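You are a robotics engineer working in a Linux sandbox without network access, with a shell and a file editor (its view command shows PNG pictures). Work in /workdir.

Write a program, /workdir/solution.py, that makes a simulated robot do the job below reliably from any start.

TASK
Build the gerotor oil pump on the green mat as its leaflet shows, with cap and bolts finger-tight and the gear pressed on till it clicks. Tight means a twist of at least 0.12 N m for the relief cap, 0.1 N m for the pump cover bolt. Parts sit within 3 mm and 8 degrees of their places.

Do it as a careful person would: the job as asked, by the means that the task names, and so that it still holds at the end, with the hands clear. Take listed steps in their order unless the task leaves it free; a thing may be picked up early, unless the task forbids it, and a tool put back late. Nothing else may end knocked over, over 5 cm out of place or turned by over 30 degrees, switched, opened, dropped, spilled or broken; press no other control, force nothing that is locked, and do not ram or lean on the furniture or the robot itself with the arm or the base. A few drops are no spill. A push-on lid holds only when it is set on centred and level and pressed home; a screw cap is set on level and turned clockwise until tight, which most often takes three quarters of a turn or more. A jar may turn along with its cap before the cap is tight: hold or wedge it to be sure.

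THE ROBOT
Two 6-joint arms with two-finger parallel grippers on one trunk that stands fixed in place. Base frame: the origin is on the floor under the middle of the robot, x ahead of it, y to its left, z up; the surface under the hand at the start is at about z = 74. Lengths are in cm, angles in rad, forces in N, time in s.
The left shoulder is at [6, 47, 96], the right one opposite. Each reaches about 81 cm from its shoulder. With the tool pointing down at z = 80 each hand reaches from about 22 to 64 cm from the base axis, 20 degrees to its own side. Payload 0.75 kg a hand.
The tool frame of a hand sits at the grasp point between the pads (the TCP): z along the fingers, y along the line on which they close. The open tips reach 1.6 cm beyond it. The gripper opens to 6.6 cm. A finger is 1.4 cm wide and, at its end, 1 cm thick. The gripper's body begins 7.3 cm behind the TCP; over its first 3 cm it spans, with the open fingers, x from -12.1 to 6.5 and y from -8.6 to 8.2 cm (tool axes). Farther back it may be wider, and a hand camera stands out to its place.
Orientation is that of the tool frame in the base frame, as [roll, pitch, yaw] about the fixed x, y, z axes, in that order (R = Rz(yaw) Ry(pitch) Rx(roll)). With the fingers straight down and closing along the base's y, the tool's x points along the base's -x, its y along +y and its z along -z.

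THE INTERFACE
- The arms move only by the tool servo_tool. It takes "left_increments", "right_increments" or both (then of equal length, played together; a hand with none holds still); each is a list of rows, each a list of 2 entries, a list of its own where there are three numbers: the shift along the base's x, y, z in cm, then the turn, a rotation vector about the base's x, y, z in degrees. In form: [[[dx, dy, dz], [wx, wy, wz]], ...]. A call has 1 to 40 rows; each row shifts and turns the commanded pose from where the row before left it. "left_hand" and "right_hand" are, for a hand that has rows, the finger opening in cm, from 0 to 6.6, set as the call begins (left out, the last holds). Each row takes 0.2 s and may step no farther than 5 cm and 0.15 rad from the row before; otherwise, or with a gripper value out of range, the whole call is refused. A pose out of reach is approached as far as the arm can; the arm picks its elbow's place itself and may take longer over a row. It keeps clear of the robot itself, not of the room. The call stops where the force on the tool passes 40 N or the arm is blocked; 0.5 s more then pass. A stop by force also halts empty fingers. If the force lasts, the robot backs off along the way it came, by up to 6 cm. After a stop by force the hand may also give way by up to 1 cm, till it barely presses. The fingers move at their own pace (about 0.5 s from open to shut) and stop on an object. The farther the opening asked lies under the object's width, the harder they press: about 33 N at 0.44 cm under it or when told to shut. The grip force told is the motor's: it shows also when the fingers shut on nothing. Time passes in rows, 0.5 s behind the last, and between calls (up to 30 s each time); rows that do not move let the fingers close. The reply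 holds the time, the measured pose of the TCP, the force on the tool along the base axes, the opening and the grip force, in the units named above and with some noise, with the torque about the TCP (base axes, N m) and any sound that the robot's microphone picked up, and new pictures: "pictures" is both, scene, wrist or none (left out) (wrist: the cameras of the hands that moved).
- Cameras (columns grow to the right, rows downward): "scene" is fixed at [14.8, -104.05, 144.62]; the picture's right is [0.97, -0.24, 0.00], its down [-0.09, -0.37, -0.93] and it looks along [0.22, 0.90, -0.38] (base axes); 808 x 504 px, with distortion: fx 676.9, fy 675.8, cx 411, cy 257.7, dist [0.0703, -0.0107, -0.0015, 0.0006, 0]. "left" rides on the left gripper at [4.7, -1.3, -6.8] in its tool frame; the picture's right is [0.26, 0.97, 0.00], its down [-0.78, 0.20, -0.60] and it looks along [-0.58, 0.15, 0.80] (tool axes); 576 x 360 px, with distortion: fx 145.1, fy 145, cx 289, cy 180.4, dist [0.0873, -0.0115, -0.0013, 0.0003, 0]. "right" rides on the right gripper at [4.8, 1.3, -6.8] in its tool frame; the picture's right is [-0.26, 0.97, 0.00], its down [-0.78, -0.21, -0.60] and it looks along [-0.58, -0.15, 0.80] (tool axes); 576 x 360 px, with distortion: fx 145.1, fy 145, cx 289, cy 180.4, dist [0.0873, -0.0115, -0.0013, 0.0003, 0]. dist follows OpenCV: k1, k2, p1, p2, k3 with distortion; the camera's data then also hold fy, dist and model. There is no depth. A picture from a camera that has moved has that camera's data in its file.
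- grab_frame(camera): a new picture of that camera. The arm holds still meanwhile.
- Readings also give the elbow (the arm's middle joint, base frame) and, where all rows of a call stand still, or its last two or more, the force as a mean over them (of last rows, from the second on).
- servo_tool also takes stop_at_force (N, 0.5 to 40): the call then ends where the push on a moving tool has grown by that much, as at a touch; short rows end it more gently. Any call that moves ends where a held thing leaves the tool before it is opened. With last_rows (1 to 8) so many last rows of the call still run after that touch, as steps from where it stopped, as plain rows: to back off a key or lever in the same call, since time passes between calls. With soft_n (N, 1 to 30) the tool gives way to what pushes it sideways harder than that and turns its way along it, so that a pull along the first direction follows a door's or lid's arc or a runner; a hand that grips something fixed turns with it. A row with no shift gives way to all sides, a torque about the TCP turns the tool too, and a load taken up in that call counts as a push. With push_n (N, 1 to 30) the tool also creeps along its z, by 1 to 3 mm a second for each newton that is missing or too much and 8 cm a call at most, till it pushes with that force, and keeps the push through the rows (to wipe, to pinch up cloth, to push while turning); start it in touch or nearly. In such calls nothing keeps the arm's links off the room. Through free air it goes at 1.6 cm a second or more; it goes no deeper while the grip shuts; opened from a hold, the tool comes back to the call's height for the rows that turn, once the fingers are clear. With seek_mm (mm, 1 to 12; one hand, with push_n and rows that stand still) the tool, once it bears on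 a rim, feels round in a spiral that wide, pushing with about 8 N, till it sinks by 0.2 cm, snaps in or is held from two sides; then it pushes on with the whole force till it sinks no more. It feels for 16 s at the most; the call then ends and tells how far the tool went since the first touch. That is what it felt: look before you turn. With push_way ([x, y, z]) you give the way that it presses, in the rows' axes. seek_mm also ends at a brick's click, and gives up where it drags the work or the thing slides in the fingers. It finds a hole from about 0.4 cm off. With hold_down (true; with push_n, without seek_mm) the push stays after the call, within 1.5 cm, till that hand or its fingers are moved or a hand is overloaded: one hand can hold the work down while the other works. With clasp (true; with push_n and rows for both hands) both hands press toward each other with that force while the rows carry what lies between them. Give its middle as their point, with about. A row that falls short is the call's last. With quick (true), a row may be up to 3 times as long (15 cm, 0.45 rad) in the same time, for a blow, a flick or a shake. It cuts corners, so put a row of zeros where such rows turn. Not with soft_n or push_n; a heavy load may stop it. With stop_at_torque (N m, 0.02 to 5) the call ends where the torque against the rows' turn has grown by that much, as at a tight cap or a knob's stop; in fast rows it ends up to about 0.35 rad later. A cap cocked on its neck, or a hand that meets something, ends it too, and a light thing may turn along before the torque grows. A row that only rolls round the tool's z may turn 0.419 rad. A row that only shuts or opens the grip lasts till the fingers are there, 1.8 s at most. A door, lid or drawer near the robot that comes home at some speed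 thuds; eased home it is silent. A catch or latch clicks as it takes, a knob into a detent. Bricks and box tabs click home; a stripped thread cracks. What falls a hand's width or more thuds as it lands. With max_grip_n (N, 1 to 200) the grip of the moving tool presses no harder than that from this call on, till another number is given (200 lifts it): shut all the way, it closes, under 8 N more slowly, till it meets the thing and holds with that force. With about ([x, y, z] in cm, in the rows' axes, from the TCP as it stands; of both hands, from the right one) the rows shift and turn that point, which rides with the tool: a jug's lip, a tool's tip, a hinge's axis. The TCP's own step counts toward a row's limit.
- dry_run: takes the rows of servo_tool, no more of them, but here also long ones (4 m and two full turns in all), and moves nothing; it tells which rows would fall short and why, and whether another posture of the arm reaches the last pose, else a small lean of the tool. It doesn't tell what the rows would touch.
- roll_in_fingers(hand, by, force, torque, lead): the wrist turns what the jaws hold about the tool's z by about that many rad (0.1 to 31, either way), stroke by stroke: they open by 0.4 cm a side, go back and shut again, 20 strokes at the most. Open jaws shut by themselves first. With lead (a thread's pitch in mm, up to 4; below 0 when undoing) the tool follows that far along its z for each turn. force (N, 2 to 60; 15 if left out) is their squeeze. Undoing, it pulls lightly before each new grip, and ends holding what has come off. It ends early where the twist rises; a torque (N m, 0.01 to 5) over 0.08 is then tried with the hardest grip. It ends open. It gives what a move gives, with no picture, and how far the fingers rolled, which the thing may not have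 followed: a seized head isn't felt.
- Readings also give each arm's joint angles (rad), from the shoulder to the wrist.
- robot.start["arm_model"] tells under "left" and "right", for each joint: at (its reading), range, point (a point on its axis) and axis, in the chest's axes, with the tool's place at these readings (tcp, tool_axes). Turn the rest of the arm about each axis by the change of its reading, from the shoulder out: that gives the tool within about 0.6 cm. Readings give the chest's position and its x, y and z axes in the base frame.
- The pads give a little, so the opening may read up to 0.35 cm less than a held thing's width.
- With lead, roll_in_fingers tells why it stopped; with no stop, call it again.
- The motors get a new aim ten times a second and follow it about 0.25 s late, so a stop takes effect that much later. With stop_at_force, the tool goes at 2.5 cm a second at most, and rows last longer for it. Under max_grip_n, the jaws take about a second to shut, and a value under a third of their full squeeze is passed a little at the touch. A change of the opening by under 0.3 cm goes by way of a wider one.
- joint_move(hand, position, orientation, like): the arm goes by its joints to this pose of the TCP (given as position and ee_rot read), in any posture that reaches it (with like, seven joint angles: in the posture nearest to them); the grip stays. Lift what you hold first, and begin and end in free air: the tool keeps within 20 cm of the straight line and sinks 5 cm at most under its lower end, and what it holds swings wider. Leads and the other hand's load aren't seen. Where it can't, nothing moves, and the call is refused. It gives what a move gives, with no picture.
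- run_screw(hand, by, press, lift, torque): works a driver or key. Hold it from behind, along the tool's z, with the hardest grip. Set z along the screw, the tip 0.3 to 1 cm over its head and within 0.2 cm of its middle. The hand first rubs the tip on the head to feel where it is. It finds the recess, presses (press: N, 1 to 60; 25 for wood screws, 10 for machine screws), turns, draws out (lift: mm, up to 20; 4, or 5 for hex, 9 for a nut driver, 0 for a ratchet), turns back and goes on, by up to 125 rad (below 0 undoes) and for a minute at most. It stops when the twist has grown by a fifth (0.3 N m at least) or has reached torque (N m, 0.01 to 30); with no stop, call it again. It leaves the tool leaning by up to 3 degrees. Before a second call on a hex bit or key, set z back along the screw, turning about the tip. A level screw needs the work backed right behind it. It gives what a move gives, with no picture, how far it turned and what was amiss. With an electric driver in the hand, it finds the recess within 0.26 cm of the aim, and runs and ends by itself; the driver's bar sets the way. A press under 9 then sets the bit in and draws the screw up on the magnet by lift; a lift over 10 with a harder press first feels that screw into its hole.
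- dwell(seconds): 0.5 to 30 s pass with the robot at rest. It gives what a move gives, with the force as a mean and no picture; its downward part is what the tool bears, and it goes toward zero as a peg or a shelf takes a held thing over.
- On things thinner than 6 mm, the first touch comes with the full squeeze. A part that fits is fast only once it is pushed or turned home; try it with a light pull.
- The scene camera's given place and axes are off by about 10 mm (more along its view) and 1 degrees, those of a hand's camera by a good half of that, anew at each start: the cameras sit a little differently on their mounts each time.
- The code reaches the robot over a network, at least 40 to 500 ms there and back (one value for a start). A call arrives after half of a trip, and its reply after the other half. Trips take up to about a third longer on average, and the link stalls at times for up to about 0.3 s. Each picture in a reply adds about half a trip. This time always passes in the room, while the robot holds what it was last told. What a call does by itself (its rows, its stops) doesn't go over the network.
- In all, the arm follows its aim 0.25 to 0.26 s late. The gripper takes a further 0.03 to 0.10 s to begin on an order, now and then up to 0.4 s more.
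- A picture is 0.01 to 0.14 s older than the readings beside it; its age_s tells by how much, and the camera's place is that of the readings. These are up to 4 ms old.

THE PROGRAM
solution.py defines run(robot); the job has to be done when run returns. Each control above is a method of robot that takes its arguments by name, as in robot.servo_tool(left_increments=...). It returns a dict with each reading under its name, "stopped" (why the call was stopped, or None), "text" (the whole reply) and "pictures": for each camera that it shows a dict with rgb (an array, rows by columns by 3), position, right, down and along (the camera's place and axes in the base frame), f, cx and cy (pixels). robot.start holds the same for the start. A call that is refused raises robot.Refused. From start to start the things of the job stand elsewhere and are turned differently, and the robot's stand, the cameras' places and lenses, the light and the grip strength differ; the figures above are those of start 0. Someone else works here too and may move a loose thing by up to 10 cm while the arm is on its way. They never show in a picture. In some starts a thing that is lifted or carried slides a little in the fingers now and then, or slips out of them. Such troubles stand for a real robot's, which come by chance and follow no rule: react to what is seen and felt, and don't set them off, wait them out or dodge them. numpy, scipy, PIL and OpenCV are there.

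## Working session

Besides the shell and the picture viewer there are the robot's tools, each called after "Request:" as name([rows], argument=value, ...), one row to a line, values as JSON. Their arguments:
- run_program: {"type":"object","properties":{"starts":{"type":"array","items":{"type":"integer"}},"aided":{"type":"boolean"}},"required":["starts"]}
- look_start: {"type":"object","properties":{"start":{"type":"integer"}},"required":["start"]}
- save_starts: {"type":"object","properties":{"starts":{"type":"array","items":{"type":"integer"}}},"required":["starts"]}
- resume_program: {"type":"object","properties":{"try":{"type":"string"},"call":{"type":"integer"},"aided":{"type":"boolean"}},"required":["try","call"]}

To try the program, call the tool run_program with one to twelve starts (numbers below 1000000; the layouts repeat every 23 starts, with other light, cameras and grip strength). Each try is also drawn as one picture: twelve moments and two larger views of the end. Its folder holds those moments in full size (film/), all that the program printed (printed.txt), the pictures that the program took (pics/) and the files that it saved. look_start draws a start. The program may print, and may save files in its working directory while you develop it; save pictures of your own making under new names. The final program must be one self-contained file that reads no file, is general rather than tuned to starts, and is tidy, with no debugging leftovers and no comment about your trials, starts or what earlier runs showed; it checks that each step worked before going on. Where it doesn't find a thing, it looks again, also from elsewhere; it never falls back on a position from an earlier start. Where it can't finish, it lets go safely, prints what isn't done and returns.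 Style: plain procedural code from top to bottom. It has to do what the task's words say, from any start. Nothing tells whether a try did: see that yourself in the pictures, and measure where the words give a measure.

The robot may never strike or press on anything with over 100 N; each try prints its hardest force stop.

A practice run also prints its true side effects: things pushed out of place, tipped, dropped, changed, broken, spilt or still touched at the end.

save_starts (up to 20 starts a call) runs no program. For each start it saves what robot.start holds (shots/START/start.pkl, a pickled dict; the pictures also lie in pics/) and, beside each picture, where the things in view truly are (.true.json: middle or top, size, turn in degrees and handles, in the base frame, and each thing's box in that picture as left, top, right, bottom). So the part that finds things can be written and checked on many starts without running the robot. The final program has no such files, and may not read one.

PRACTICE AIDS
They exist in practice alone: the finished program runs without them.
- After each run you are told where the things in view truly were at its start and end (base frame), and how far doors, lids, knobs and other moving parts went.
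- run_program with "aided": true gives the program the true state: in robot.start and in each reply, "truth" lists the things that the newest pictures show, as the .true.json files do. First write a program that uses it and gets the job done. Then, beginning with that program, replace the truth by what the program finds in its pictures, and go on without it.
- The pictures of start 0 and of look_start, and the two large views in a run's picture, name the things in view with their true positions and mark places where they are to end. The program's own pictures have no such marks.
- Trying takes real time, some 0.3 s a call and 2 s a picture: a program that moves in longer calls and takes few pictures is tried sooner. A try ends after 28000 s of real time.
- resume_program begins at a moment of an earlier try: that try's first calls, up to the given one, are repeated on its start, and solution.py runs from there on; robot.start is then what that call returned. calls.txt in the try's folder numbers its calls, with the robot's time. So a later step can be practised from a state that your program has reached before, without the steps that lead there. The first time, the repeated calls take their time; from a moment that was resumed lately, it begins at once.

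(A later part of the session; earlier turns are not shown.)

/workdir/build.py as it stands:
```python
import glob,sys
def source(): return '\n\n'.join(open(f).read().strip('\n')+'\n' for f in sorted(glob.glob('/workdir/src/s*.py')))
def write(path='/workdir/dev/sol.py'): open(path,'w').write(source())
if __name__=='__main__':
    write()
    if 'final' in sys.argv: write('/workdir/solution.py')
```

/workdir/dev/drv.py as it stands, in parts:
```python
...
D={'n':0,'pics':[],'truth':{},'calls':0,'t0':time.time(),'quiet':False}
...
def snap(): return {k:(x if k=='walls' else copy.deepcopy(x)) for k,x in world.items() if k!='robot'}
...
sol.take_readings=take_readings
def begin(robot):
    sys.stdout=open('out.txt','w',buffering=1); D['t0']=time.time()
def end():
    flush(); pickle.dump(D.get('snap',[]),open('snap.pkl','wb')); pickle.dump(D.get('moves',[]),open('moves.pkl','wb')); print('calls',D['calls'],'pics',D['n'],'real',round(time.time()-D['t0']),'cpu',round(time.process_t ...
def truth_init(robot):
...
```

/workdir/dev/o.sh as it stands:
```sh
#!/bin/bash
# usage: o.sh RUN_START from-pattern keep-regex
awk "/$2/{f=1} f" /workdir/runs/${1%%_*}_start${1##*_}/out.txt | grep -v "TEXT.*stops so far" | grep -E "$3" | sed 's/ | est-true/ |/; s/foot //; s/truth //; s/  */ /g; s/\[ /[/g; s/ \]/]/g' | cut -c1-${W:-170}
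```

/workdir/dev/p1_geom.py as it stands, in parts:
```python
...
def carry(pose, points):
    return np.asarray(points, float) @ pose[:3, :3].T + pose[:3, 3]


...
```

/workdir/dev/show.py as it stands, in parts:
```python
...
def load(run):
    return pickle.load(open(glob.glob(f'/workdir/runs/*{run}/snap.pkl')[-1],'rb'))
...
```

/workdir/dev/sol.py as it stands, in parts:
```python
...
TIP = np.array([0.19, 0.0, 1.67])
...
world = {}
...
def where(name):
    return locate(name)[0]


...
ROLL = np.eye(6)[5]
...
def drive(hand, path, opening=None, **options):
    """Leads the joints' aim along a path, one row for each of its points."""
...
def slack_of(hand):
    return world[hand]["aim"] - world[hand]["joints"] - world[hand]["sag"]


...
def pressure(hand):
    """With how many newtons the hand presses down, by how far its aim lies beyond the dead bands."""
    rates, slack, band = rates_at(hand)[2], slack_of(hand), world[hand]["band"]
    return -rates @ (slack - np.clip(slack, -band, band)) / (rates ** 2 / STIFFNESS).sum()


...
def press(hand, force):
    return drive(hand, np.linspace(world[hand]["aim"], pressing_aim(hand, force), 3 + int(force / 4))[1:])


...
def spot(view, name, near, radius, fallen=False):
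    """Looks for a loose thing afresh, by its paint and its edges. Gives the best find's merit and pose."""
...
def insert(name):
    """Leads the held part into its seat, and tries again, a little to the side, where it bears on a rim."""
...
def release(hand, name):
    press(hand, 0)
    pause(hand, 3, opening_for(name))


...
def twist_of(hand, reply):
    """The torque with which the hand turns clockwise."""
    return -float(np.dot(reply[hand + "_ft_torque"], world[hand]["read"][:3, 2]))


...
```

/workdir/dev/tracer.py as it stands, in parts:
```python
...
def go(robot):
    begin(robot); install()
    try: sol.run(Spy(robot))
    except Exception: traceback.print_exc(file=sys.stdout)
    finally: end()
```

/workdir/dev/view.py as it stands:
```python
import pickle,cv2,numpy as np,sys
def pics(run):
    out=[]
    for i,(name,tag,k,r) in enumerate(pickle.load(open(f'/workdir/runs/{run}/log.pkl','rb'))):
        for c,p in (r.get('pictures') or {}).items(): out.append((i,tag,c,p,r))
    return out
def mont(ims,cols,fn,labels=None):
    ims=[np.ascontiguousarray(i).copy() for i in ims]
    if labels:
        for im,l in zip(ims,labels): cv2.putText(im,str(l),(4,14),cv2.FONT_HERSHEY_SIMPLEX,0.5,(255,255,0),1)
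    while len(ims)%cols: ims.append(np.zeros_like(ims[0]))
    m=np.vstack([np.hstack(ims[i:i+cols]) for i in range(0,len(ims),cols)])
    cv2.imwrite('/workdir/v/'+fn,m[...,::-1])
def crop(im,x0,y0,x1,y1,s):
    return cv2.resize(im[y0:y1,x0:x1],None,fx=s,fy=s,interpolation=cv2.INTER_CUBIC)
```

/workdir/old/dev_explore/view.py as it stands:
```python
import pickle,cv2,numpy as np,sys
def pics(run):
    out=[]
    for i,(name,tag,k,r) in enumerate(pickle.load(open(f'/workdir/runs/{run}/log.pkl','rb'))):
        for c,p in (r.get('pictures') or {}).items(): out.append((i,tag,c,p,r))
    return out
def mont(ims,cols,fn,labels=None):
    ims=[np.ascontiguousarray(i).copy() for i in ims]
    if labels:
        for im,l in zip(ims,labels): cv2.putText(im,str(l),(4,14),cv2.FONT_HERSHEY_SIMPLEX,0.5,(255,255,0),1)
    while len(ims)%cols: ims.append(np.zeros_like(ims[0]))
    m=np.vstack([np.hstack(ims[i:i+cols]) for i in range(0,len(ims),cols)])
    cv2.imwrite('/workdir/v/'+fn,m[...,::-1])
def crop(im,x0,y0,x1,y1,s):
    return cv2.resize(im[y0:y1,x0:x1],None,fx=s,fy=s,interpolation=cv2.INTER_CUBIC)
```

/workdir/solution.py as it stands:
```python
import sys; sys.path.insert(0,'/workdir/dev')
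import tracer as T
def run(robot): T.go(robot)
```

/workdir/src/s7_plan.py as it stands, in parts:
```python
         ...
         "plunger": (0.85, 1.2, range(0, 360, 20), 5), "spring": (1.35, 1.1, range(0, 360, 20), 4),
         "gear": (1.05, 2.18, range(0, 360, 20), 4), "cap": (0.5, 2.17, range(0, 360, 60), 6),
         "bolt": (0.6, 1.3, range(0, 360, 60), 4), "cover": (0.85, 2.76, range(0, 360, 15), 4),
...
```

```bash
cd /workdir; for s in 107 122 141 157 171 184 228 252 269 52; do echo == $s; awk '/^# screw_in/{printf "\n%s %s: ",$3,$4} /stroke tip/{n++} /creep/{for(i=1;i<=NF;i++) if($i=="tw") printf "%s ",$(i+1)} /   tight/{printf "[%s after %d] ",$2,n; n=0}' runs/022_start$s/out.txt | cut -c1-200; echo; done
```

```text
== 107

cap @491: 0.178 0.198 0.206 0.264 [True after 6] 
bolt 1: 0.001 0.100 0.088 0.021 0.119 -0.018 0.119 -0.008 0.109 0.139 0.118 -0.019 [False after 1] 0.221 0.265 0.315 [True after 9] 
bolt 2: 0.032 0.061 0.129 0.061 0.109 0.061 0.080 0.089 0.120 0.060 0.071 0.079 [False after 4] -0.022 0.089 0.079 0.080 0.078 0.180 0.159 0.181 0.201 0.210 0.219 [True after 6] 

== 122

cap @366: 0.027 0.082 0.104 -0.000 0.116 0.115 0.066 0.113 0.115 0.114 0.095 0.043 [False after 1] 0.027 0.186 0.276 0.166 0.345 [True after 5] 
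bolt 1: 0.036 0.066 0.046 0.056 0.056 0.086 0.086 0.087 0.107 0.106 0.106 0.064 [False after 4] 0.194 -0.013 0.137 0.215 0.236 0.266 [True after 5] 
bolt 2: 0.080 0.060 0.071 0.140 0.110 0.120 0.180 0.160 0.169 0.250 0.240 [True after 10] 

== 141

cap @367: 0.095 0.015 0.147 0.114 0.187 0.064 0.169 0.068 0.159 0.150 0.075 0.123 [False after 1] 0.165 0.076 0.099 0.108 0.083 0.132 0.155 0.102 0.137 0.126 0.067 0.141 [False after 3] 0.138 0.111 0.
bolt 1: 0.127 0.149 0.105 0.100 0.159 0.109 0.112 0.138 0.118 0.136 0.055 0.112 [False after 2] 0.088 0.121 0.121 0.105 0.170 0.069 0.101 0.124 0.124 0.144 0.088 0.078 [False after 4] 0.156 0.149 0.12
bolt 2: 0.131 0.035 0.171 0.097 0.098 0.069 0.156 0.141 0.098 0.118 0.128 0.088 [False after 4] 0.114 0.128 0.136 0.147 0.165 0.081 0.082 0.161 0.128 0.101 0.109 0.168 [False after 1] 0.137 0.091 0.07

== 157

cap @337: 0.172 0.266 0.265 [True after 1] 
cap @372: 0.201 0.127 0.221 0.146 0.329 [True after 6] 
bolt 1: 0.101 0.209 0.242 0.271 [True after 10] 
bolt 2: 0.049 0.068 0.098 0.019 0.076 0.078 0.037 0.097 0.017 0.056 0.046 0.065 [False after 1] 0.149 0.179 0.151 0.172 0.224 0.244 [True after 8] 

== 171

cap @359: 0.083 0.137 0.133 0.164 0.150 0.121 0.224 0.177 0.189 0.188 0.214 0.246 [True after 6] 
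bolt 1: 0.170 0.179 0.238 0.226 [True after 10] 
bolt 2: 0.146 0.219 0.219 0.237 [True after 10] 

== 184

cap @483: 0.016 -0.013 -0.003 -0.004 0.009 0.087 -0.002 -0.012 -0.012 0.103 -0.032 0.104 [False after 1] 0.220 0.293 0.354 [True after 5] 
bolt 1: 0.037 0.097 0.128 0.145 0.104 0.099 0.057 0.152 0.095 0.151 0.113 0.146 [False after 10] 0.136 0.164 0.247 0.284 [True after 1] 
bolt 2: 0.206 0.258 0.246 [True after 10] 

== 228

cap @389: 0.035 0.134 0.203 0.130 0.189 0.186 0.318 [True after 6] 
bolt 1: 0.169 0.269 0.253 [True after 10] 
bolt 2: 0.204 0.205 0.224 [True after 10] 

== 252

cap @352: 0.043 0.100 0.207 0.163 0.206 0.213 0.234 [True after 6] 
bolt 1: 0.148 0.236 0.246 [True after 10] 
bolt 2: 0.225 0.285 0.303 [True after 10] 

== 269

cap @307: 0.274 0.392 0.523 [True after 6] 
bolt 1: 0.077 0.066 0.122 0.135 0.081 0.067 0.079 0.097 0.074 0.096 0.096 0.087 [False after 2] 0.064 0.086 0.044 0.096 0.115 0.107 0.075 0.061 0.139 0.077 0.051 0.104 [False after 4] 0.085 0.127 0.11
bolt 2: 0.112 0.051 0.078 0.087 0.056 0.118 0.107 0.053 0.084 0.112 0.098 0.107 [False after 1] 0.085 0.071 0.049 0.088 0.082 0.069 0.139 0.075 0.056 0.070 0.088 0.083 [False after 1] 0.104 0.058 0.10

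== 52

cap @313: 0.130 0.118 0.142 0.121 -0.005 0.123 0.145 0.094 0.133 -0.004 0.115 0.125 [False after 4] 0.138 0.222 0.141 0.211 0.157 0.234 0.226 0.144 0.176 0.271 0.177 0.284 [True after 2] 
bolt 1: 0.157 0.198 0.230 0.281 [True after 10] 
bolt 2: 0.153 0.181 0.222 0.231 [True after 10] 
```

```bash
cd /workdir; ls runs/021_start6; wc -l runs/021_start6/out.txt; cat runs/021_start6/solution.py | head -80
```

```text
calls.txt
film.png
moves.pkl
out.txt
printed.txt
snap.pkl
solution.py
157 runs/021_start6/out.txt
import sys; sys.path.insert(0,'/workdir/dev')
from drv import *
import sol
def rolls(h,t):
    a=world[h]; base=a['aim'].copy(); print(t)
    for r in (0,1.0,2.0,1.0,0,-1.0,-2.0,-1.0,0):
        goal=base.copy(); goal[5]=r
        drive(h,list(np.linspace(a['aim'],goal,8))[1:])
        print('  roll',r,'aim-j',((a['aim']-a['joints'])*1000).round().astype(int),'pos',a['read'][:3,3])
def sync(h):
    a=world[h]; P=forward(a['chain'],a['aim'])[0]
    r=world['robot'].joint_move(hand=h,position=P[:3,3].tolist(),orientation=Rotation.from_matrix(P[:3,:3]).as_euler('xyz').tolist()); take_readings(r)
    print('sync',r['time'],((a['aim']-a['joints'])*1000).round().astype(int)); print(r['text'][:600])
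def run(robot):
    begin(robot)
    try:
        start_world(Spy(robot))
        for h in HANDS:
            s=side_of(h)
            move(h,tool_pose((42,26*s,MAT+16),-0.5*s)); rolls(h,h+' plain')
            sync(h); rolls(h,'synced')
            a=world[h]; P=forward(a['chain'],a['aim'])[0]
            r=drive(h,[a['aim']+ROLL*.1*i for i in range(1,9)],stop_at_torque=0.02); print(r['stopped']); rolls(h,'after stop')
            sync(h); rolls(h,'synced')
            move(h,tool_pose((24,34*s,MAT+30),-0.7*s))
    except Exception: traceback.print_exc(file=sys.stdout)
    finally: end()
```

```bash
cd /workdir; for s in 269 171 52; do echo == $s; W=150 dev/o.sh 022_$s "# screw_in cap" "stroke|creep|STOP|tight|hold|^ *truth|# " | awk '/# fit cover/{exit} {print}' | grep -v "^ *hold" | tail -32; done
```

```text
== 269
# screw_in cap @307
 cap [36.5, -12.5, 78.8] yaw -58.0 tilt 0 [77.8, 79.7] | [0.03 -0.58 -0.15] yaw -61.0 lean 0.9 
 body [41.3, -12.5, 76.0] yaw 91.0 tilt 0 [74.0, 78.1] | [0.14 -0.62 0.06] yaw -0.9 lean 0.1 
 stroke tip [36.55 -12.82 77.72] Fz 17.4 p 15.0 tw 0.060 lag 14 w 2.14
 cap [36.5, -12.5, 78.7] yaw 62.0 tilt 0 [77.7, 79.6] | [0.01 -0.64 -0.1] yaw 179.5 lean 0.1 
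 body [41.3, -12.5, 76.1] yaw 91.0 tilt 0 [74.0, 78.1] | [0.09 -0.62 -0.04] yaw -0.6 lean 0.1 
 stroke tip [36.52 -12.82 77.91] Fz 19.0 p 14.8 tw 0.091 lag 15 w 2.13
 cap [36.5, -12.6, 78.6] yaw -178.0 tilt 0 [77.6, 79.5] | [0.02 -0.53 -0.06] yaw 59.4 lean 0.1 
 body [41.2, -12.5, 76.1] yaw 91.0 tilt 0 [74.0, 78.1] | [0.18 -0.63 -0.04] yaw -0.7 lean 0.1 
 stroke tip [36.5 -12.84 77.81] Fz 18.1 p 14.8 tw 0.053 lag 7 w 2.14
 cap [36.4, -12.6, 78.5] yaw -58.0 tilt 0 [77.5, 79.4] | [0.1 -0.58 -0.04] yaw -60.8 lean 0.1 
 body [41.2, -12.5, 76.1] yaw 92.0 tilt 0 [74.0, 78.1] | [0.17 -0.64 -0.04] yaw -1.4 lean 0.1 
 stroke tip [36.48 -12.92 77.7] Fz 16.7 p 15.5 tw 0.079 lag 0 w 2.16
 cap [36.4, -12.6, 78.4] yaw 62.0 tilt 0 [77.4, 79.3] | [0.07 -0.66 -0.03] yaw 179.1 lean 0.1 
 body [41.2, -12.5, 76.1] yaw 92.0 tilt 0 [74.0, 78.1] | [0.14 -0.67 -0.04] yaw -0.8 lean 0.1 
 stroke tip [36.45 -13.09 77.7] Fz 19.2 p 14.8 tw 0.032 lag 5 w 2.14
 cap [36.4, -12.7, 78.3] yaw -178.0 tilt 0 [77.3, 79.2] | [0.03 -0.6 -0.02] yaw 58.7 lean 0.1 
 body [41.1, -12.5, 76.1] yaw 92.0 tilt 0 [74.0, 78.1] | [0.19 -0.67 -0.04] yaw -0.3 lean 0.1 
 STOP 368 stopped in row 40 (right hand): the torque grew by the amount asked; the commanded pose is now the measured on
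 stroke tip [36.39 -12.99 77.59] Fz 7.9 p 0.6 tw -0.021 lag 2 w 2.14
# tighten right @369
 creep -2208 tip [36.42 -13. 77.25] Fz 25.1 p 15.9 tw 0.274 lag 19 w 2.13
 creep -2222 tip [36.41 -13. 77.26] Fz 22.4 p 16.1 tw 0.392 lag 25 w 2.13
 creep -2231 tip [36.41 -13. 77.26] Fz 23.2 p 16.0 tw 0.523 lag 37 w 2.13
 tight True
# check_home cap @377
 cap [36.4, -12.7, 78.2] yaw -52.0 tilt 0 [77.2, 79.1] | [0.03 -0.66 -0.18] yaw -59.6 lean 0.5 
 body [41.1, -12.5, 76.0] yaw 92.0 tilt 0 [74.0, 78.1] | [0.2 -0.65 0.06] yaw -0.1 lean 0.1 
 cap [36.4, -12.7, 78.2] yaw -52.0 tilt 0 [77.2, 79.1] | [0.03 -0.66 -0.18] yaw -59.6 lean 0.5 
 body [41.1, -12.5, 76.0] yaw 92.0 tilt 0 [74.0, 78.1] | [0.2 -0.65 0.06] yaw -0.1 lean 0.1 
== 171
 stroke tip [48.21 -14.53 78.44] Fz 24.2 p 16.6 tw 0.014 lag 13 w 2.13
 cap [47.6, -15.2, 78.6] yaw -98.0 tilt 0 [77.6, 79.5] | [0.82 0.11 -0.02] yaw 0.3 lean 0.1 
 body [45.1, -19.3, 76.1] yaw -31.0 tilt 0 [74.0, 78.2] | [0.81 0.05 -0.01] yaw 0.0 lean 0.1 
 stroke tip [48.28 -14.74 78.] Fz 21.0 p 16.7 tw 0.010 lag 4 w 2.14
 cap [47.6, -15.2, 78.5] yaw 21.0 tilt 0 [77.5, 79.4] | [0.81 0.2 -0.03] yaw -119.6 lean 0.1 
 body [45.1, -19.3, 76.1] yaw -31.0 tilt 0 [74.0, 78.1] | [0.84 0.12 -0.01] yaw 0.4 lean 0.1 
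 stroke tip [48.25 -14.64 78.02] Fz 18.9 p 16.9 tw -0.012 lag -0 w 2.14
 cap [47.6, -15.2, 78.4] yaw 140.0 tilt 0 [77.4, 79.3] | [0.78 0.21 -0.02] yaw 120.5 lean 0.1 
 body [45.1, -19.3, 76.1] yaw -31.0 tilt 0 [74.0, 78.1] | [0.8 0.14 -0.01] yaw 0.2 lean 0.1 
 stroke tip [48.26 -14.69 77.79] Fz 23.9 p 16.8 tw -0.043 lag -3 w 2.14
 cap [47.5, -15.2, 78.3] yaw -100.0 tilt 0 [77.3, 79.2] | [0.87 0.11 -0.02] yaw 0.7 lean 0.1 
 body [45.1, -19.3, 76.1] yaw -31.0 tilt 0 [74.0, 78.1] | [0.76 0.06 -0.01] yaw -0.2 lean 0.1 
 stroke tip [48.14 -14.36 77.86] Fz 18.9 p 17.2 tw 0.124 lag 15 w 2.15
# tighten right @418
 creep -1780 tip [48.16 -14.37 77.85] Fz 23.2 p 18.9 tw 0.083 lag 8 w 2.15
 creep -1798 tip [48.16 -14.37 77.85] Fz 19.6 p 19.0 tw 0.137 lag 10 w 2.15
 creep -1823 tip [48.18 -14.37 77.85] Fz 18.8 p 19.0 tw 0.133 lag 6 w 2.15
 creep -1840 tip [48.2 -14.37 77.84] Fz 19.6 p 18.9 tw 0.164 lag 8 w 2.15
 creep -1852 tip [48.2 -14.37 77.84] Fz 21.2 p 18.9 tw 0.150 lag 16 w 2.15
 creep -1878 tip [48.22 -14.37 77.83] Fz 22.2 p 18.8 tw 0.121 lag 11 w 2.15
 creep -1893 tip [48.23 -14.36 77.84] Fz 21.5 p 18.9 tw 0.224 lag 15 w 2.15
 creep -1914 tip [48.25 -14.35 77.84] Fz 19.1 p 18.9 tw 0.177 lag 15 w 2.15
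 creep -1936 tip [48.28 -14.35 77.82] Fz 23.4 p 18.7 tw 0.189 lag 12 w 2.15
 creep -1953 tip [48.29 -14.34 77.83] Fz 19.5 p 18.7 tw 0.188 lag 15 w 2.15
 creep -1977 tip [48.31 -14.35 77.82] Fz 20.7 p 18.7 tw 0.214 lag 12 w 2.15
 creep -1994 tip [48.31 -14.35 77.82] Fz 20.0 p 18.7 tw 0.246 lag 15 w 2.15
 tight True
# check_home cap @435
 cap [47.5, -15.2, 78.2] yaw 10.0 tilt 0 [77.2, 79.1] | [0.91 0.09 0.01] yaw -122.0 lean 0.0 
 body [44.9, -19.2, 76.0] yaw -33.0 tilt 0 [74.0, 78.1] | [0.9 0.02 0.09] yaw 0.3 lean 0.1 
 cap [47.5, -15.2, 78.2] yaw 10.0 tilt 0 [77.2, 79.1] | [0.91 0.09 0.01] yaw -122.0 lean 0.0 
 body [44.9, -19.2, 76.0] yaw -33.0 tilt 0 [74.0, 78.1] | [0.9 0.02 0.09] yaw 0.3 lean 0.1 
== 52
 creep -2293 tip [39.1 17.04 77.42] Fz 21.6 p 17.4 tw 0.094 lag 2 w 2.13
 creep -2303 tip [39.09 17.05 77.41] Fz 22.4 p 17.3 tw 0.133 lag 13 w 2.13
 creep -2333 tip [39.09 17.05 77.41] Fz 21.3 p 17.4 tw -0.004 lag 2 w 2.13
 creep -2344 tip [39.1 17.04 77.39] Fz 22.1 p 17.2 tw 0.115 lag 11 w 2.13
 creep -2365 tip [39.1 17.05 77.37] Fz 22.1 p 17.0 tw 0.125 lag 10 w 2.13
 tight False
 cap [38.7, 17.2, 78.5] yaw -29.0 tilt 1 [77.5, 79.5] | [0.11 -0.18 -0.17] yaw -178.9 lean 0.0 
 body [42.5, 14.4, 76.1] yaw 54.0 tilt 1 [74.0, 78.2] | [0.25 -0.21 -0.02] yaw 0.2 lean 0.0 
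 stroke tip [39.43 17.13 77.98] Fz 16.1 p 14.3 tw 0.108 lag 6 w 2.13
 cap [38.3, 17.4, 78.3] yaw 91.0 tilt 0 [77.3, 79.2] | [0.44 -0.26 -0.09] yaw 60.3 lean 0.0 
 body [42.2, 14.6, 76.1] yaw 54.0 tilt 0 [74.0, 78.1] | [0.46 -0.34 -0.02] yaw -0.4 lean 0.0 
 STOP 394 stopped in row 23 (left hand): the torque grew by the amount asked; the commanded pose is now the measured one
 stroke tip [38.28 17.71 77.37] Fz 7.9 p -0.0 tw 0.002 lag 21 w 2.14
# tighten left @395
 creep -434 tip [38.31 17.71 77.35] Fz 37.1 p 18.8 tw 0.138 lag 21 w 2.14
 creep -442 tip [38.32 17.71 77.35] Fz 35.1 p 18.8 tw 0.222 lag 34 w 2.14
 creep -475 tip [38.34 17.72 77.35] Fz 35.1 p 18.8 tw 0.141 lag 20 w 2.14
 creep -485 tip [38.34 17.71 77.35] Fz 36.3 p 18.8 tw 0.211 lag 31 w 2.14
 creep -508 tip [38.36 17.73 77.35] Fz 37.1 p 18.8 tw 0.157 lag 28 w 2.14
 creep -521 tip [38.37 17.72 77.35] Fz 36.4 p 18.8 tw 0.234 lag 34 w 2.14
 creep -537 tip [38.38 17.72 77.35] Fz 33.5 p 18.8 tw 0.226 lag 38 w 2.14
 creep -564 tip [38.38 17.74 77.35] Fz 30.2 p 18.8 tw 0.144 lag 32 w 2.14
 creep -590 tip [38.39 17.74 77.35] Fz 30.5 p 18.8 tw 0.176 lag 26 w 2.14
 creep -598 tip [38.41 17.74 77.34] Fz 36.9 p 18.7 tw 0.271 lag 38 w 2.14
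 creep -630 tip [38.42 17.74 77.35] Fz 29.7 p 18.8 tw 0.177 lag 26 w 2.14
 creep -637 tip [38.44 17.74 77.34] Fz 35.3 p 18.7 tw 0.284 lag 39 w 2.14
 tight True
# check_home cap @412
 cap [38.4, 17.4, 78.2] yaw -49.0 tilt 0 [77.3, 79.2] | [0.28 -0.23 -0.03] yaw -59.6 lean 0.3 
 body [42.2, 14.6, 76.0] yaw 53.0 tilt 0 [74.0, 78.1] | [0.34 -0.33 0.08] yaw 0.2 lean 0.0 
 cap [38.4, 17.4, 78.2] yaw -49.0 tilt 0 [77.3, 79.2] | [0.28 -0.23 -0.03] yaw -59.6 lean 0.3 
 body [42.2, 14.6, 76.0] yaw 53.0 tilt 0 [74.0, 78.1] | [0.34 -0.33 0.08] yaw 0.2 lean 0.0 
```

```bash
cd /workdir
python3 - <<'EOF'
import re
s=open('/workdir/dev/drv.py').read()
s=s.replace("pickle.dump(D.get('snap',[]),open('snap.pkl','wb'));","dump_snaps();")
s=s.replace("def begin(robot):","""def dump_snaps():
    S=D.get('snap',[])
    for s in S:
        p=dict(s['picture']); p['rgb']=cv2.imencode('.png',np.asarray(p['rgb']))[1]; s['picture']=p
    for i in range(0,len(S),40): pickle.dump(S[i:i+40],open(f'snap{i//40:02d}.pkl','wb'))
def load_snaps(run):
    import glob,os
    d=glob.glob(f'/workdir/runs/*{run}')[-1]
    if os.path.exists(d+'/snap.pkl'): return pickle.load(open(d+'/snap.pkl','rb'))
    S=[s for f in sorted(glob.glob(d+'/snap*.pkl')) for s in pickle.load(open(f,'rb'))]
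    for s in S: s['picture']['rgb']=cv2.imdecode(s['picture']['rgb'],1)
    return S
def begin(robot):""")
open('/workdir/dev/drv.py','w').write(s)
EOF
grep -n "snap.pkl" dev/*.py | cut -c1-190; cat dev/show.py
```

```text
dev/drv.py:65:    if os.path.exists(d+'/snap.pkl'): return pickle.load(open(d+'/snap.pkl','rb'))
dev/drv.py:96:    S=pickle.load(open(glob.glob(f'/workdir/runs/*{run}/snap.pkl')[-1],'rb')); s=[s for s in S if s['call']<=call][-1]
dev/jumps.py:5:for f in sorted(sum([glob.glob(f'/workdir/runs/{r}_start*/snap.pkl') for r in sys.argv[1:]],[])):
dev/mv2.py:6:ch=pickle.load(open(f'/workdir/runs/{r}_start{k}/snap.pkl','rb'))[0]['world'][h]['chain']
dev/show.py:5:    return pickle.load(open(glob.glob(f'/workdir/runs/*{run}/snap.pkl')[-1],'rb'))
dev/sv.py:17:    k=int(d.split('start')[1]); T=truthof(k%23); S=pickle.load(open(d+'/snap.pkl','rb')); restore(S[-1]); t=open(d+'/out.txt').read().split('\n')
dev/sv2.py:3:def pics(run,k): return pickle.load(open(glob.glob(f'/workdir/runs/{run}_start{k}/snap.pkl')[0],'rb'))
dev/t_load.py:12:    M=pickle.load(open(f'/workdir/runs/{r}_start{k}/moves.pkl','rb')); S=pickle.load(open(f'/workdir/runs/{r}_start{k}/snap.pkl','rb'))
dev/t_z.py:4:M=pickle.load(open('/workdir/runs/019_start7/moves.pkl','rb')); S=pickle.load(open('/workdir/runs/019_start7/snap.pkl','rb'))
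import sys,pickle,glob
from sol import *
from view import mont
def load(run):
    return pickle.load(open(glob.glob(f'/workdir/runs/*{run}/snap.pkl')[-1],'rb'))
def restore(s,key='after'):
    import copy
    world.clear(); world.update(copy.deepcopy(s.get(key,s['world']))); return hand_view(s['hand'],s['picture'])
def draw(s,c=(288,130),h=(110,90),sc=2.6,key='after',dots=True):
    v=restore(s,key); cam=v['back']@inverse(where(v['hand']))
    M=np.array([[sc,0,-(c[0]-h[0])*sc],[0,sc,-(c[1]-h[1])*sc]],float)
    im=cv2.warpAffine(s['picture']['rgb'],M,(int(2*h[0]*sc),int(2*h[1]*sc)),flags=cv2.INTER_CUBIC)
    for n,col in zip(THINGS,[(255,0,0),(0,255,255),(255,0,255),(255,128,0),(0,0,255),(255,0,255),(0,90,255),(0,0,255),(0,0,255),(0,255,255),(0,255,255)]):
        if known(n) and dots:
            for p in outline_in(v,cam@where(n),edges_of(v,n))['pixels']:
                q=M@np.r_[p,1]; cv2.circle(im,(int(q[0]*16),int(q[1]*16)),10,col,-1,cv2.LINE_AA,4)
    return im
if __name__=='__main__':
    S=load(sys.argv[1]); ids=[int(a) for a in sys.argv[2].split(',')]; mode=sys.argv[3] if len(sys.argv)>3 else ''
    k={}
    if 'f' in mode: k=dict(c=(288,180),h=(288,180),sc=1)
    if 'w' in mode: k=dict(c=(288,110),h=(200,110),sc=1.5)
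    if 'z' in mode: k=dict(c=(288,140),h=(55,50),sc=4.4)
    mont([draw(S[i],dots='n' not in mode,key='world' if 'b' in mode else 'after',**k) for i in ids],min(len(ids),3 if 'z' in mode else 2),'a.png',ids)
```

```bash
cd /workdir; W=170 dev/o.sh 022_157 "# insert cap" "." | awk '/# fit cover/{exit} {print}' | grep -v " pic " | head -44
```

```text
# insert cap @317
 in hand cap [0.07 0.01 2.11] axis [0.01 0.01 -1.] w 2.16
 cap [41.6, 11.7, 81.4] yaw 1.0 tilt 0 [80.4, 82.3] | [-0.29 -0.21 -0.02] yaw -61.2 lean 0.6 
 lowered 0.04 miss [-0.06 0.04] p 0.0
 cap [41.5, 11.5, 78.8] yaw 1.0 tilt 0 [77.8, 79.7] | [-0.2 -0.09 -0.04] yaw -61.1 lean 0.4 
 body [43.8, 15.7, 76.1] yaw 151.0 tilt 0 [74.0, 78.2] | [-0.16 -0.01 -0.03] yaw -0.7 lean 0.1 
# check_home cap @336
 seated True [-0.03 5.82 3.74] lean 0 yaw -176
 cap [41.5, 11.6, 78.8] yaw 1.0 tilt 0 [77.8, 79.7] | [-0.21 -0.18 -0.1] yaw -56.3 lean 0.4 
 body [43.8, 15.7, 76.0] yaw 151.0 tilt 0 [74.0, 78.1] | [-0.18 -0.02 0.07] yaw -0.1 lean 0.1 
# screw_in cap @337
 lowered -0.22 miss [0.17 -0.28] p 0.5
 hold True z 3.76 tip [40.91 11.52 77.68] Fz 0.0 p -0.0 tw -0.063 lag 6 w 2.11
 cap [41.2, 11.5, 78.8] yaw 5.0 tilt 1 [77.9, 79.8] | [0.08 -0.07 -0.07] yaw -61.3 lean 0.8 
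 body [43.7, 15.6, 76.0] yaw 148.0 tilt 0 [74.0, 78.1] | [-0.06 0.07 0.08] yaw 2.7 lean 0.1 
 STOP 351 stopped in row 32 (left hand): the torque grew by the amount asked; the commanded pose is now the measured one
 stroke tip [40.87 11.56 77.3] Fz 8.3 p 1.0 tw 0.019 lag 10 w 2.14
# tighten left @352
 creep -861 tip [40.9 11.55 77.28] Fz 26.2 p 18.7 tw 0.172 lag 16 w 2.14
 creep -879 tip [40.91 11.56 77.28] Fz 26.5 p 18.7 tw 0.266 lag 19 w 2.14
 creep -895 tip [40.91 11.56 77.27] Fz 27.7 p 18.7 tw 0.265 lag 23 w 2.14
 tight True
# check_home cap @360
 seated True [-0.04 5.86 3.56] lean 1 yaw 118
 cap [41.1, 11.5, 78.7] yaw 175.0 tilt 0 [77.7, 79.6] | [-0.12 -0.11 -0.17] yaw 61.4 lean 0.8 
 body [43.7, 15.6, 76.0] yaw 148.0 tilt 0 [74.0, 78.1] | [-0.19 -0.01 0.08] yaw 0.4 lean 0.1 
Trouble: the cap is stuck above its seat @361
 at screw_in < fit
# back_off @361
# regain cap @365
# check_home cap 0.20 @368
 seated True [-0.01 5.77 3.49] lean 2 yaw 116
 cap [41.1, 11.5, 78.7] yaw 175.0 tilt 0 [77.7, 79.6] | [-0.09 -0.02 -0.25] yaw 59.8 lean 2.2 
 body [43.7, 15.6, 76.0] yaw 148.0 tilt 0 [74.0, 78.1] | [-0.2 0.02 0.08] yaw 0.5 lean 0.1 
 regained cap body [41. 11.52 77.5]
 cap [41.1, 11.5, 78.7] yaw 175.0 tilt 0 [77.7, 79.6] | [-0.09 -0.02 -0.25] yaw 59.8 lean 2.2 
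 body [43.7, 15.6, 76.0] yaw 148.0 tilt 0 [74.0, 78.1] | [-0.2 0.02 0.08] yaw 0.5 lean 0.1 
# fit cap @372
# screw_in cap @372
 lowered 0.01 miss [-0.08 -0.01] p 0.0
 hold True z 3.60 tip [41.03 10.97 78.1] Fz 0.5 p -0.0 tw 0.078 lag 9 w 2.16
 cap [41.3, 11.4, 78.8] yaw 175.0 tilt 1 [77.9, 79.8] | [-0.37 0.08 -0.23] yaw 60.0 lean 2.4 
 body [43.7, 15.5, 76.1] yaw 149.0 tilt 1 [74.0, 78.3] | [-0.22 0.13 -0.02] yaw -0.9 lean 0.1 
 stroke tip [41.37 11.54 77.67] Fz 22.4 p 14.5 tw 0.047 lag 13 w 2.16
```

```bash
cd /workdir; sed -i 's/"cap": (0.5, 2.17/"cap": (0.95, 2.17/' src/s7_plan.py; python3 build.py
sed -i "s#return pickle.load(open(glob.glob(f'/workdir/runs/\*{run}/snap.pkl')\[-1\],'rb'))#import drv; return drv.load_snaps(run)#" dev/show.py; cat dev/jumps.py
cat > solution.py <<'EOF'
import sys; sys.path.insert(0,'/workdir/dev')
from tracer import *
import tracer as T, sol
class Done(Exception): pass
NOW={}
def yaws():
    n=NOW['n']; t=D['truth']
    return t[n]['yaw'],t['body']['yaw'],t[n]['foot_top_z'][1]
def creep(h,steps,step=.02,pics=False,tag=''):
    out=[]
    for i in range(steps):
        r=drive(h,[world[h]['aim']-ROLL*step/2,world[h]['aim']-ROLL*step],**({'pictures':'wrist'} if pics else {}))
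        tw=twist_of(h,r); out.append(tw)
        if pics:
            print('   C',i,'j %.0f'%(1000*world[h]['joints'][5]),'tw %.3f lag %.0f'%(tw,-1000*slack_of(h)[5]),yaws(),'z %.2f'%carry(where(h),TIP)[2],'p %.0f'%pressure(h),'w',r[h+'_gripper_width'],r[h+'_gripper_force'])
            if i>=11 and np.mean(out[-6:])<NOW['run']+.05: break
            if i>=3 and np.mean(out[-3:])>.5: break
    if not pics: print('   BASE',tag,'%.3f'%np.mean(out[3:]),np.round(out,2))
    return out
def tighten(h):
    press(h,14); out=creep(h,32,pics=True)
    if np.mean(out[-6:])<NOW['run']+.05 and len(out)>11: return False
    for tq in (.1,.15,.2,.3):
        release(h,NOW['n']); take_hold(h,NOW['n']); press(h,14); j=world[h]['joints'][5]
        r=drive(h,[world[h]['aim']-ROLL*.01*k for k in range(1,21)],stop_at_torque=tq,pictures='wrist')
        print('   TQ',tq,'went %.0f'%(1000*(j-world[h]['joints'][5])),'tw %.2f'%twist_of(h,r),yaws(),(r['stopped'] or '')[:30])
    return True
_stroke=sol.stroke
def stroke(h,n):
    if 'run' not in NOW:
        press(h,14); NOW['run']=np.mean(creep(h,10,tag='running')[3:])
    return _stroke(h,n)
_take=sol.take_hold
def take_hold(h,n):
    if n!='cover' and NOW.get('n')!=n:
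        NOW.clear(); NOW['n']=n; a=world[h]['aim']; creep(h,10,tag='air'); drive(h,[a])
    return _take(h,n)
_screw=sol.screw_in
def screw_in(n):
    _screw(n)
    if n=='bolt 1': raise Done
sol.tighten=tighten; sol.stroke=stroke; sol.take_hold=take_hold; sol.screw_in=screw_in
def run(robot): T.go(robot)
EOF
```

```text
import sys,pickle,glob,numpy as np
sys.path.insert(0,'/workdir/dev')
from sol import *
from drv import NAMES
for f in sorted(sum([glob.glob(f'/workdir/runs/{r}_start*/snap.pkl') for r in sys.argv[1:]],[])):
    try: S=pickle.load(open(f,'rb'))
    except Exception: continue
    last={}; held={}
    for s in S:
        for n,p in s['world']['parent'].items():
            if p in HANDS and n in THINGS: held[n]=s['call']
        for t in s.get('truth') or []:
            n=NAMES.get(t['name'])
            if not n: continue
            c=np.array(t['centre'])
            if n in last and length(c-last[n][1])>1.0 and held.get(n,-1)<last[n][0]-1 and s['world']['parent'].get(n)!='body':
                print(f.split('/')[-2],n,'calls',last[n][0],s['call'],last[n][1],'->',c,'yaw',last[n][2],t['yaw'],'tilt',t['tilt'])
            last[n]=(s['call'],c,t['yaw'])
```

Request:
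run_program(starts=[269,171,157,141], aided=true)

```text
start 269: the program ran to its end; ended at 1517 s after 1018 calls; force stops 1, the hardest at 40 N; side effects: none; picture: runs/023_start269/film.png
truly, at the start (base frame, cm): pump body middle [46.2, -5.4, 76.0], turned -174.0 degrees; outer rotor middle [43.5, 9.7, 74.7], turned -19.0 degrees; inner rotor with shaft middle [32.5, 15.1, 78.2], turned -65.0 degrees; pump cover middle [62.2, 3.5, 75.0], turned -94.0 degrees; brass relief plunger middle [27.2, -21.5, 74.8], turned 50.0 degrees; red relief spring middle [32.5, -4.5, 76.1], turned -90.0 degrees; pump cover bolt middle [32.5, 7.0, 75.8], turned -90.0 degrees; pump cover bolt middle [32.5, 1.5, 75.8], turned -90.0 degrees; relief cap middle [37.3, -17.7, 74.9], turned 59.0 degrees; drive gear middle [55.3, -18.4, 74.9], turned -149.0 degrees; fuel injector middle [37.8, -27.2, 78.3], turned -90.0 degrees; fuel injector middle [37.8, -32.2, 78.3], turned -90.0 degrees; injector grommet middle [31.0, -26.8, 74.7], turned -90.0 degrees; fuel injector middle [37.8, -37.2, 78.3], turned -90.0 degrees; injector grommet middle [31.0, -31.8, 74.7], turned -90.0 degrees; fuel injector middle [37.8, -42.2, 78.3], turned -90.0 degrees
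truly, at the end (base frame, cm): pump body middle [42.5, -12.9, 76.0], turned -110.0 degrees; inner rotor with shaft middle [41.6, -12.5, 77.6], turned 2.0 degrees; pump cover middle [41.5, -12.5, 77.8], turned -110.0 degrees; pump cover bolt middle [43.2, -7.9, 77.3], turned -153.0 degrees; pump cover bolt middle [32.5, 1.5, 75.8], turned -90.0 degrees; relief cap middle [47.0, -14.5, 78.2], turned 26.0 degrees; drive gear middle [55.3, -18.4, 74.9], turned -149.0 degrees; fuel injector middle [37.8, -27.2, 78.3], turned -90.0 degrees; injector grommet middle [31.0, -26.8, 74.7], turned -90.0 degrees; fuel injector middle [37.8, -32.2, 78.3], turned -90.0 degrees; injector grommet middle [31.0, -31.8, 74.7], turned -90.0 degrees; injector grommet middle [31.0, -36.8, 74.7], turned -90.0 degrees; fuel injector middle [37.8, -42.2, 78.3], turned -90.0 degrees; oil pump leaflet middle [78.2, -0.5, 95.3], turned -92.0 degrees; intake manifold middle [48.2, -44.8, 80.3], turned -90.0 degrees; fuel rail middle [59.3, -44.7, 77.8], turned -90.0 degrees

start 171: the program ran to its end; ended at 1754 s after 1067 calls; force stops 0; side effects: none; picture: runs/023_start171/film.png
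truly, at the start (base frame, cm): pump body middle [66.4, -17.5, 76.0], turned -35.0 degrees; outer rotor middle [51.4, -9.5, 74.7], turned 3.0 degrees; inner rotor with shaft middle [42.5, 10.1, 78.2], turned -65.0 degrees; pump cover middle [57.7, 9.2, 75.0], turned 93.0 degrees; brass relief plunger middle [54.9, -24.6, 74.8], turned 108.0 degrees; red relief spring middle [42.5, -9.5, 76.1], turned -90.0 degrees; pump cover bolt middle [42.5, 2.0, 75.8], turned -90.0 degrees; pump cover bolt middle [42.5, -3.5, 75.8], turned -90.0 degrees; relief cap middle [47.1, -15.6, 74.9], turned -75.0 degrees; drive gear middle [46.3, -22.5, 74.9], turned 108.0 degrees; fuel injector middle [47.8, -32.2, 78.3], turned -90.0 degrees; fuel injector middle [47.8, -37.2, 78.3], turned -90.0 degrees; injector grommet middle [41.0, -31.8, 74.7], turned -90.0 degrees; injector grommet middle [41.0, -36.8, 74.7], turned -90.0 degrees; fuel injector middle [47.8, -42.2, 78.3], turned -90.0 degrees; injector grommet middle [41.0, -41.8, 74.7], turned -90.0 degrees
truly, at the end (base frame, cm): pump body middle [45.1, -17.8, 76.0], turned -65.0 degrees; outer rotor middle [44.3, -18.5, 76.1], turned -44.0 degrees; inner rotor with shaft middle [44.2, -18.2, 77.6], turned 141.0 degrees; pump cover middle [44.2, -18.2, 77.8], turned 116.0 degrees; pump cover bolt middle [42.1, -13.8, 77.3], turned -88.0 degrees; pump cover bolt middle [42.5, -3.5, 75.8], turned -90.0 degrees; relief cap middle [49.4, -15.8, 78.2], turned -29.0 degrees; drive gear middle [56.6, -20.4, 74.9], turned 133.0 degrees; fuel injector middle [47.8, -32.2, 78.3], turned -90.0 degrees; injector grommet middle [41.0, -31.8, 74.7], turned -90.0 degrees; injector grommet middle [41.0, -36.8, 74.7], turned -90.0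 degrees; fuel injector middle [47.8, -37.2, 78.3], turned -90.0 degrees; fuel injector middle [47.8, -42.2, 78.3], turned -90.0 degrees; intake manifold middle [58.2, -49.8, 80.3], turned -90.0 degrees; fuel rail middle [69.3, -49.7, 77.8], turned -90.0 degrees

start 157: the program ran to its end; ended at 2467 s after 1601 calls; force stops 0; side effects: none; picture: runs/023_start157/film.png
truly, at the start (base frame, cm): pump body middle [47.1, -8.4, 76.0], turned 122.0 degrees; outer rotor middle [42.0, 15.1, 74.7], turned -110.0 degrees; inner rotor with shaft middle [32.5, 15.1, 78.2], turned -65.0 degrees; pump cover middle [62.7, 11.2, 75.0], turned -70.0 degrees; brass relief plunger middle [34.8, -12.1, 74.8], turned -12.0 degrees; red relief spring middle [32.5, -4.4, 76.1], turned -90.0 degrees; pump cover bolt middle [32.5, 7.1, 75.8], turned -90.0 degrees; pump cover bolt middle [32.5, 1.6, 75.8], turned -90.0 degrees; relief cap middle [38.1, 4.4, 74.9], turned 82.0 degrees; drive gear middle [59.8, -1.9, 74.9], turned -176.0 degrees; fuel injector middle [37.8, -27.2, 78.3], turned -90.0 degrees; fuel injector middle [37.8, -32.2, 78.3], turned -90.0 degrees; injector grommet middle [31.0, -26.7, 74.7], turned -90.0 degrees; fuel injector middle [37.8, -37.2, 78.3], turned -90.0 degrees; injector grommet middle [31.0, -31.7, 74.7], turned -90.0 degrees; fuel injector middle [37.8, -42.2, 78.3], turned -90.0 degrees
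truly, at the end (base frame, cm): pump body middle [46.0, 8.7, 76.0], turned 87.0 degrees; inner rotor with shaft middle [47.1, 8.6, 77.6], turned -152.0 degrees; pump cover middle [47.1, 8.6, 77.8], turned -93.0 degrees; pump cover bolt middle [46.8, 3.7, 77.3], turned -23.0 degrees; pump cover bolt middle [32.5, 1.6, 75.8], turned -90.0 degrees; relief cap middle [41.3, 8.9, 78.2], turned -62.0 degrees; drive gear middle [59.8, -1.9, 74.9], turned -176.0 degrees; fuel injector middle [37.8, -32.2, 78.3], turned -90.0 degrees; fuel injector middle [37.8, -37.2, 78.3], turned -90.0 degrees; fuel injector middle [37.8, -27.2, 78.3], turned -90.0 degrees; fuel injector middle [37.8, -42.2, 78.3], turned -90.0 degrees; injector grommet middle [31.0, -31.7, 74.7], turned -90.0 degrees; injector grommet middle [31.0, -36.7, 74.7], turned -90.0 degrees; injector grommet middle [31.0, -26.7, 74.7], turned -90.0 degrees; injector grommet middle [31.0, -41.7, 74.7], turned -90.0 degrees; rail spacer middle [31.0, -47.2, 76.0], turned -90.0 degrees

start 141: the program ran to its end; ended at 1916 s after 1290 calls; force stops 0; side effects: none; picture: runs/023_start141/film.png
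truly, at the start (base frame, cm): pump body middle [53.2, -5.3, 76.0], turned -47.0 degrees; outer rotor middle [41.0, 10.5, 74.7], turned -121.0 degrees; inner rotor with shaft middle [32.5, 10.1, 78.2], turned -65.0 degrees; pump cover middle [62.3, 13.0, 75.0], turned 45.0 degrees; brass relief plunger middle [51.4, 5.7, 74.8], turned 84.0 degrees; red relief spring middle [32.5, -9.5, 76.1], turned -90.0 degrees; pump cover bolt middle [32.5, 2.0, 75.8], turned -90.0 degrees; pump cover bolt middle [32.5, -3.5, 75.8], turned -90.0 degrees; relief cap middle [53.3, -19.8, 74.9], turned 21.0 degrees; drive gear middle [42.7, -21.7, 74.9], turned 121.0 degrees; fuel injector middle [37.8, -32.2, 78.3], turned -90.0 degrees; injector grommet middle [31.0, -31.8, 74.7], turned -90.0 degrees; fuel injector middle [37.8, -37.2, 78.3], turned -90.0 degrees; injector grommet middle [31.0, -36.8, 74.7], turned -90.0 degrees; fuel injector middle [37.8, -42.2, 78.3], turned -90.0 degrees; injector grommet middle [31.0, -41.8, 74.7], turned -90.0 degrees
truly, at the end (base frame, cm): pump body middle [43.8, -16.1, 76.0], turned 26.0 degrees; outer rotor middle [44.5, -16.9, 76.1], turned 106.0 degrees; inner rotor with shaft middle [44.2, -17.0, 77.6], turned -141.0 degrees; pump cover middle [44.3, -17.0, 77.8], turned 25.0 degrees; brass relief plunger middle [41.7, -11.8, 75.4], turned 77.0 degrees; red relief spring middle [41.8, -11.8, 77.4], turned -42.0 degrees; pump cover bolt middle [39.9, -19.1, 77.3], turned -39.0 degrees; pump cover bolt middle [32.5, -3.5, 75.8], turned -90.0 degrees; relief cap middle [41.8, -11.8, 78.2], turned 56.0 degrees; drive gear middle [40.3, -24.5, 74.9], turned 138.0 degrees; fuel injector middle [37.8, -32.2, 78.3], turned -90.0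 degrees; injector grommet middle [31.0, -31.8, 74.7], turned -90.0 degrees; fuel injector middle [37.8, -37.2, 78.3], turned -90.0 degrees; injector grommet middle [31.0, -36.8, 74.7], turned -90.0 degrees; fuel injector middle [37.8, -42.2, 78.3], turned -90.0 degrees; injector grommet middle [31.0, -41.8, 74.7], turned -90.0 degrees
```

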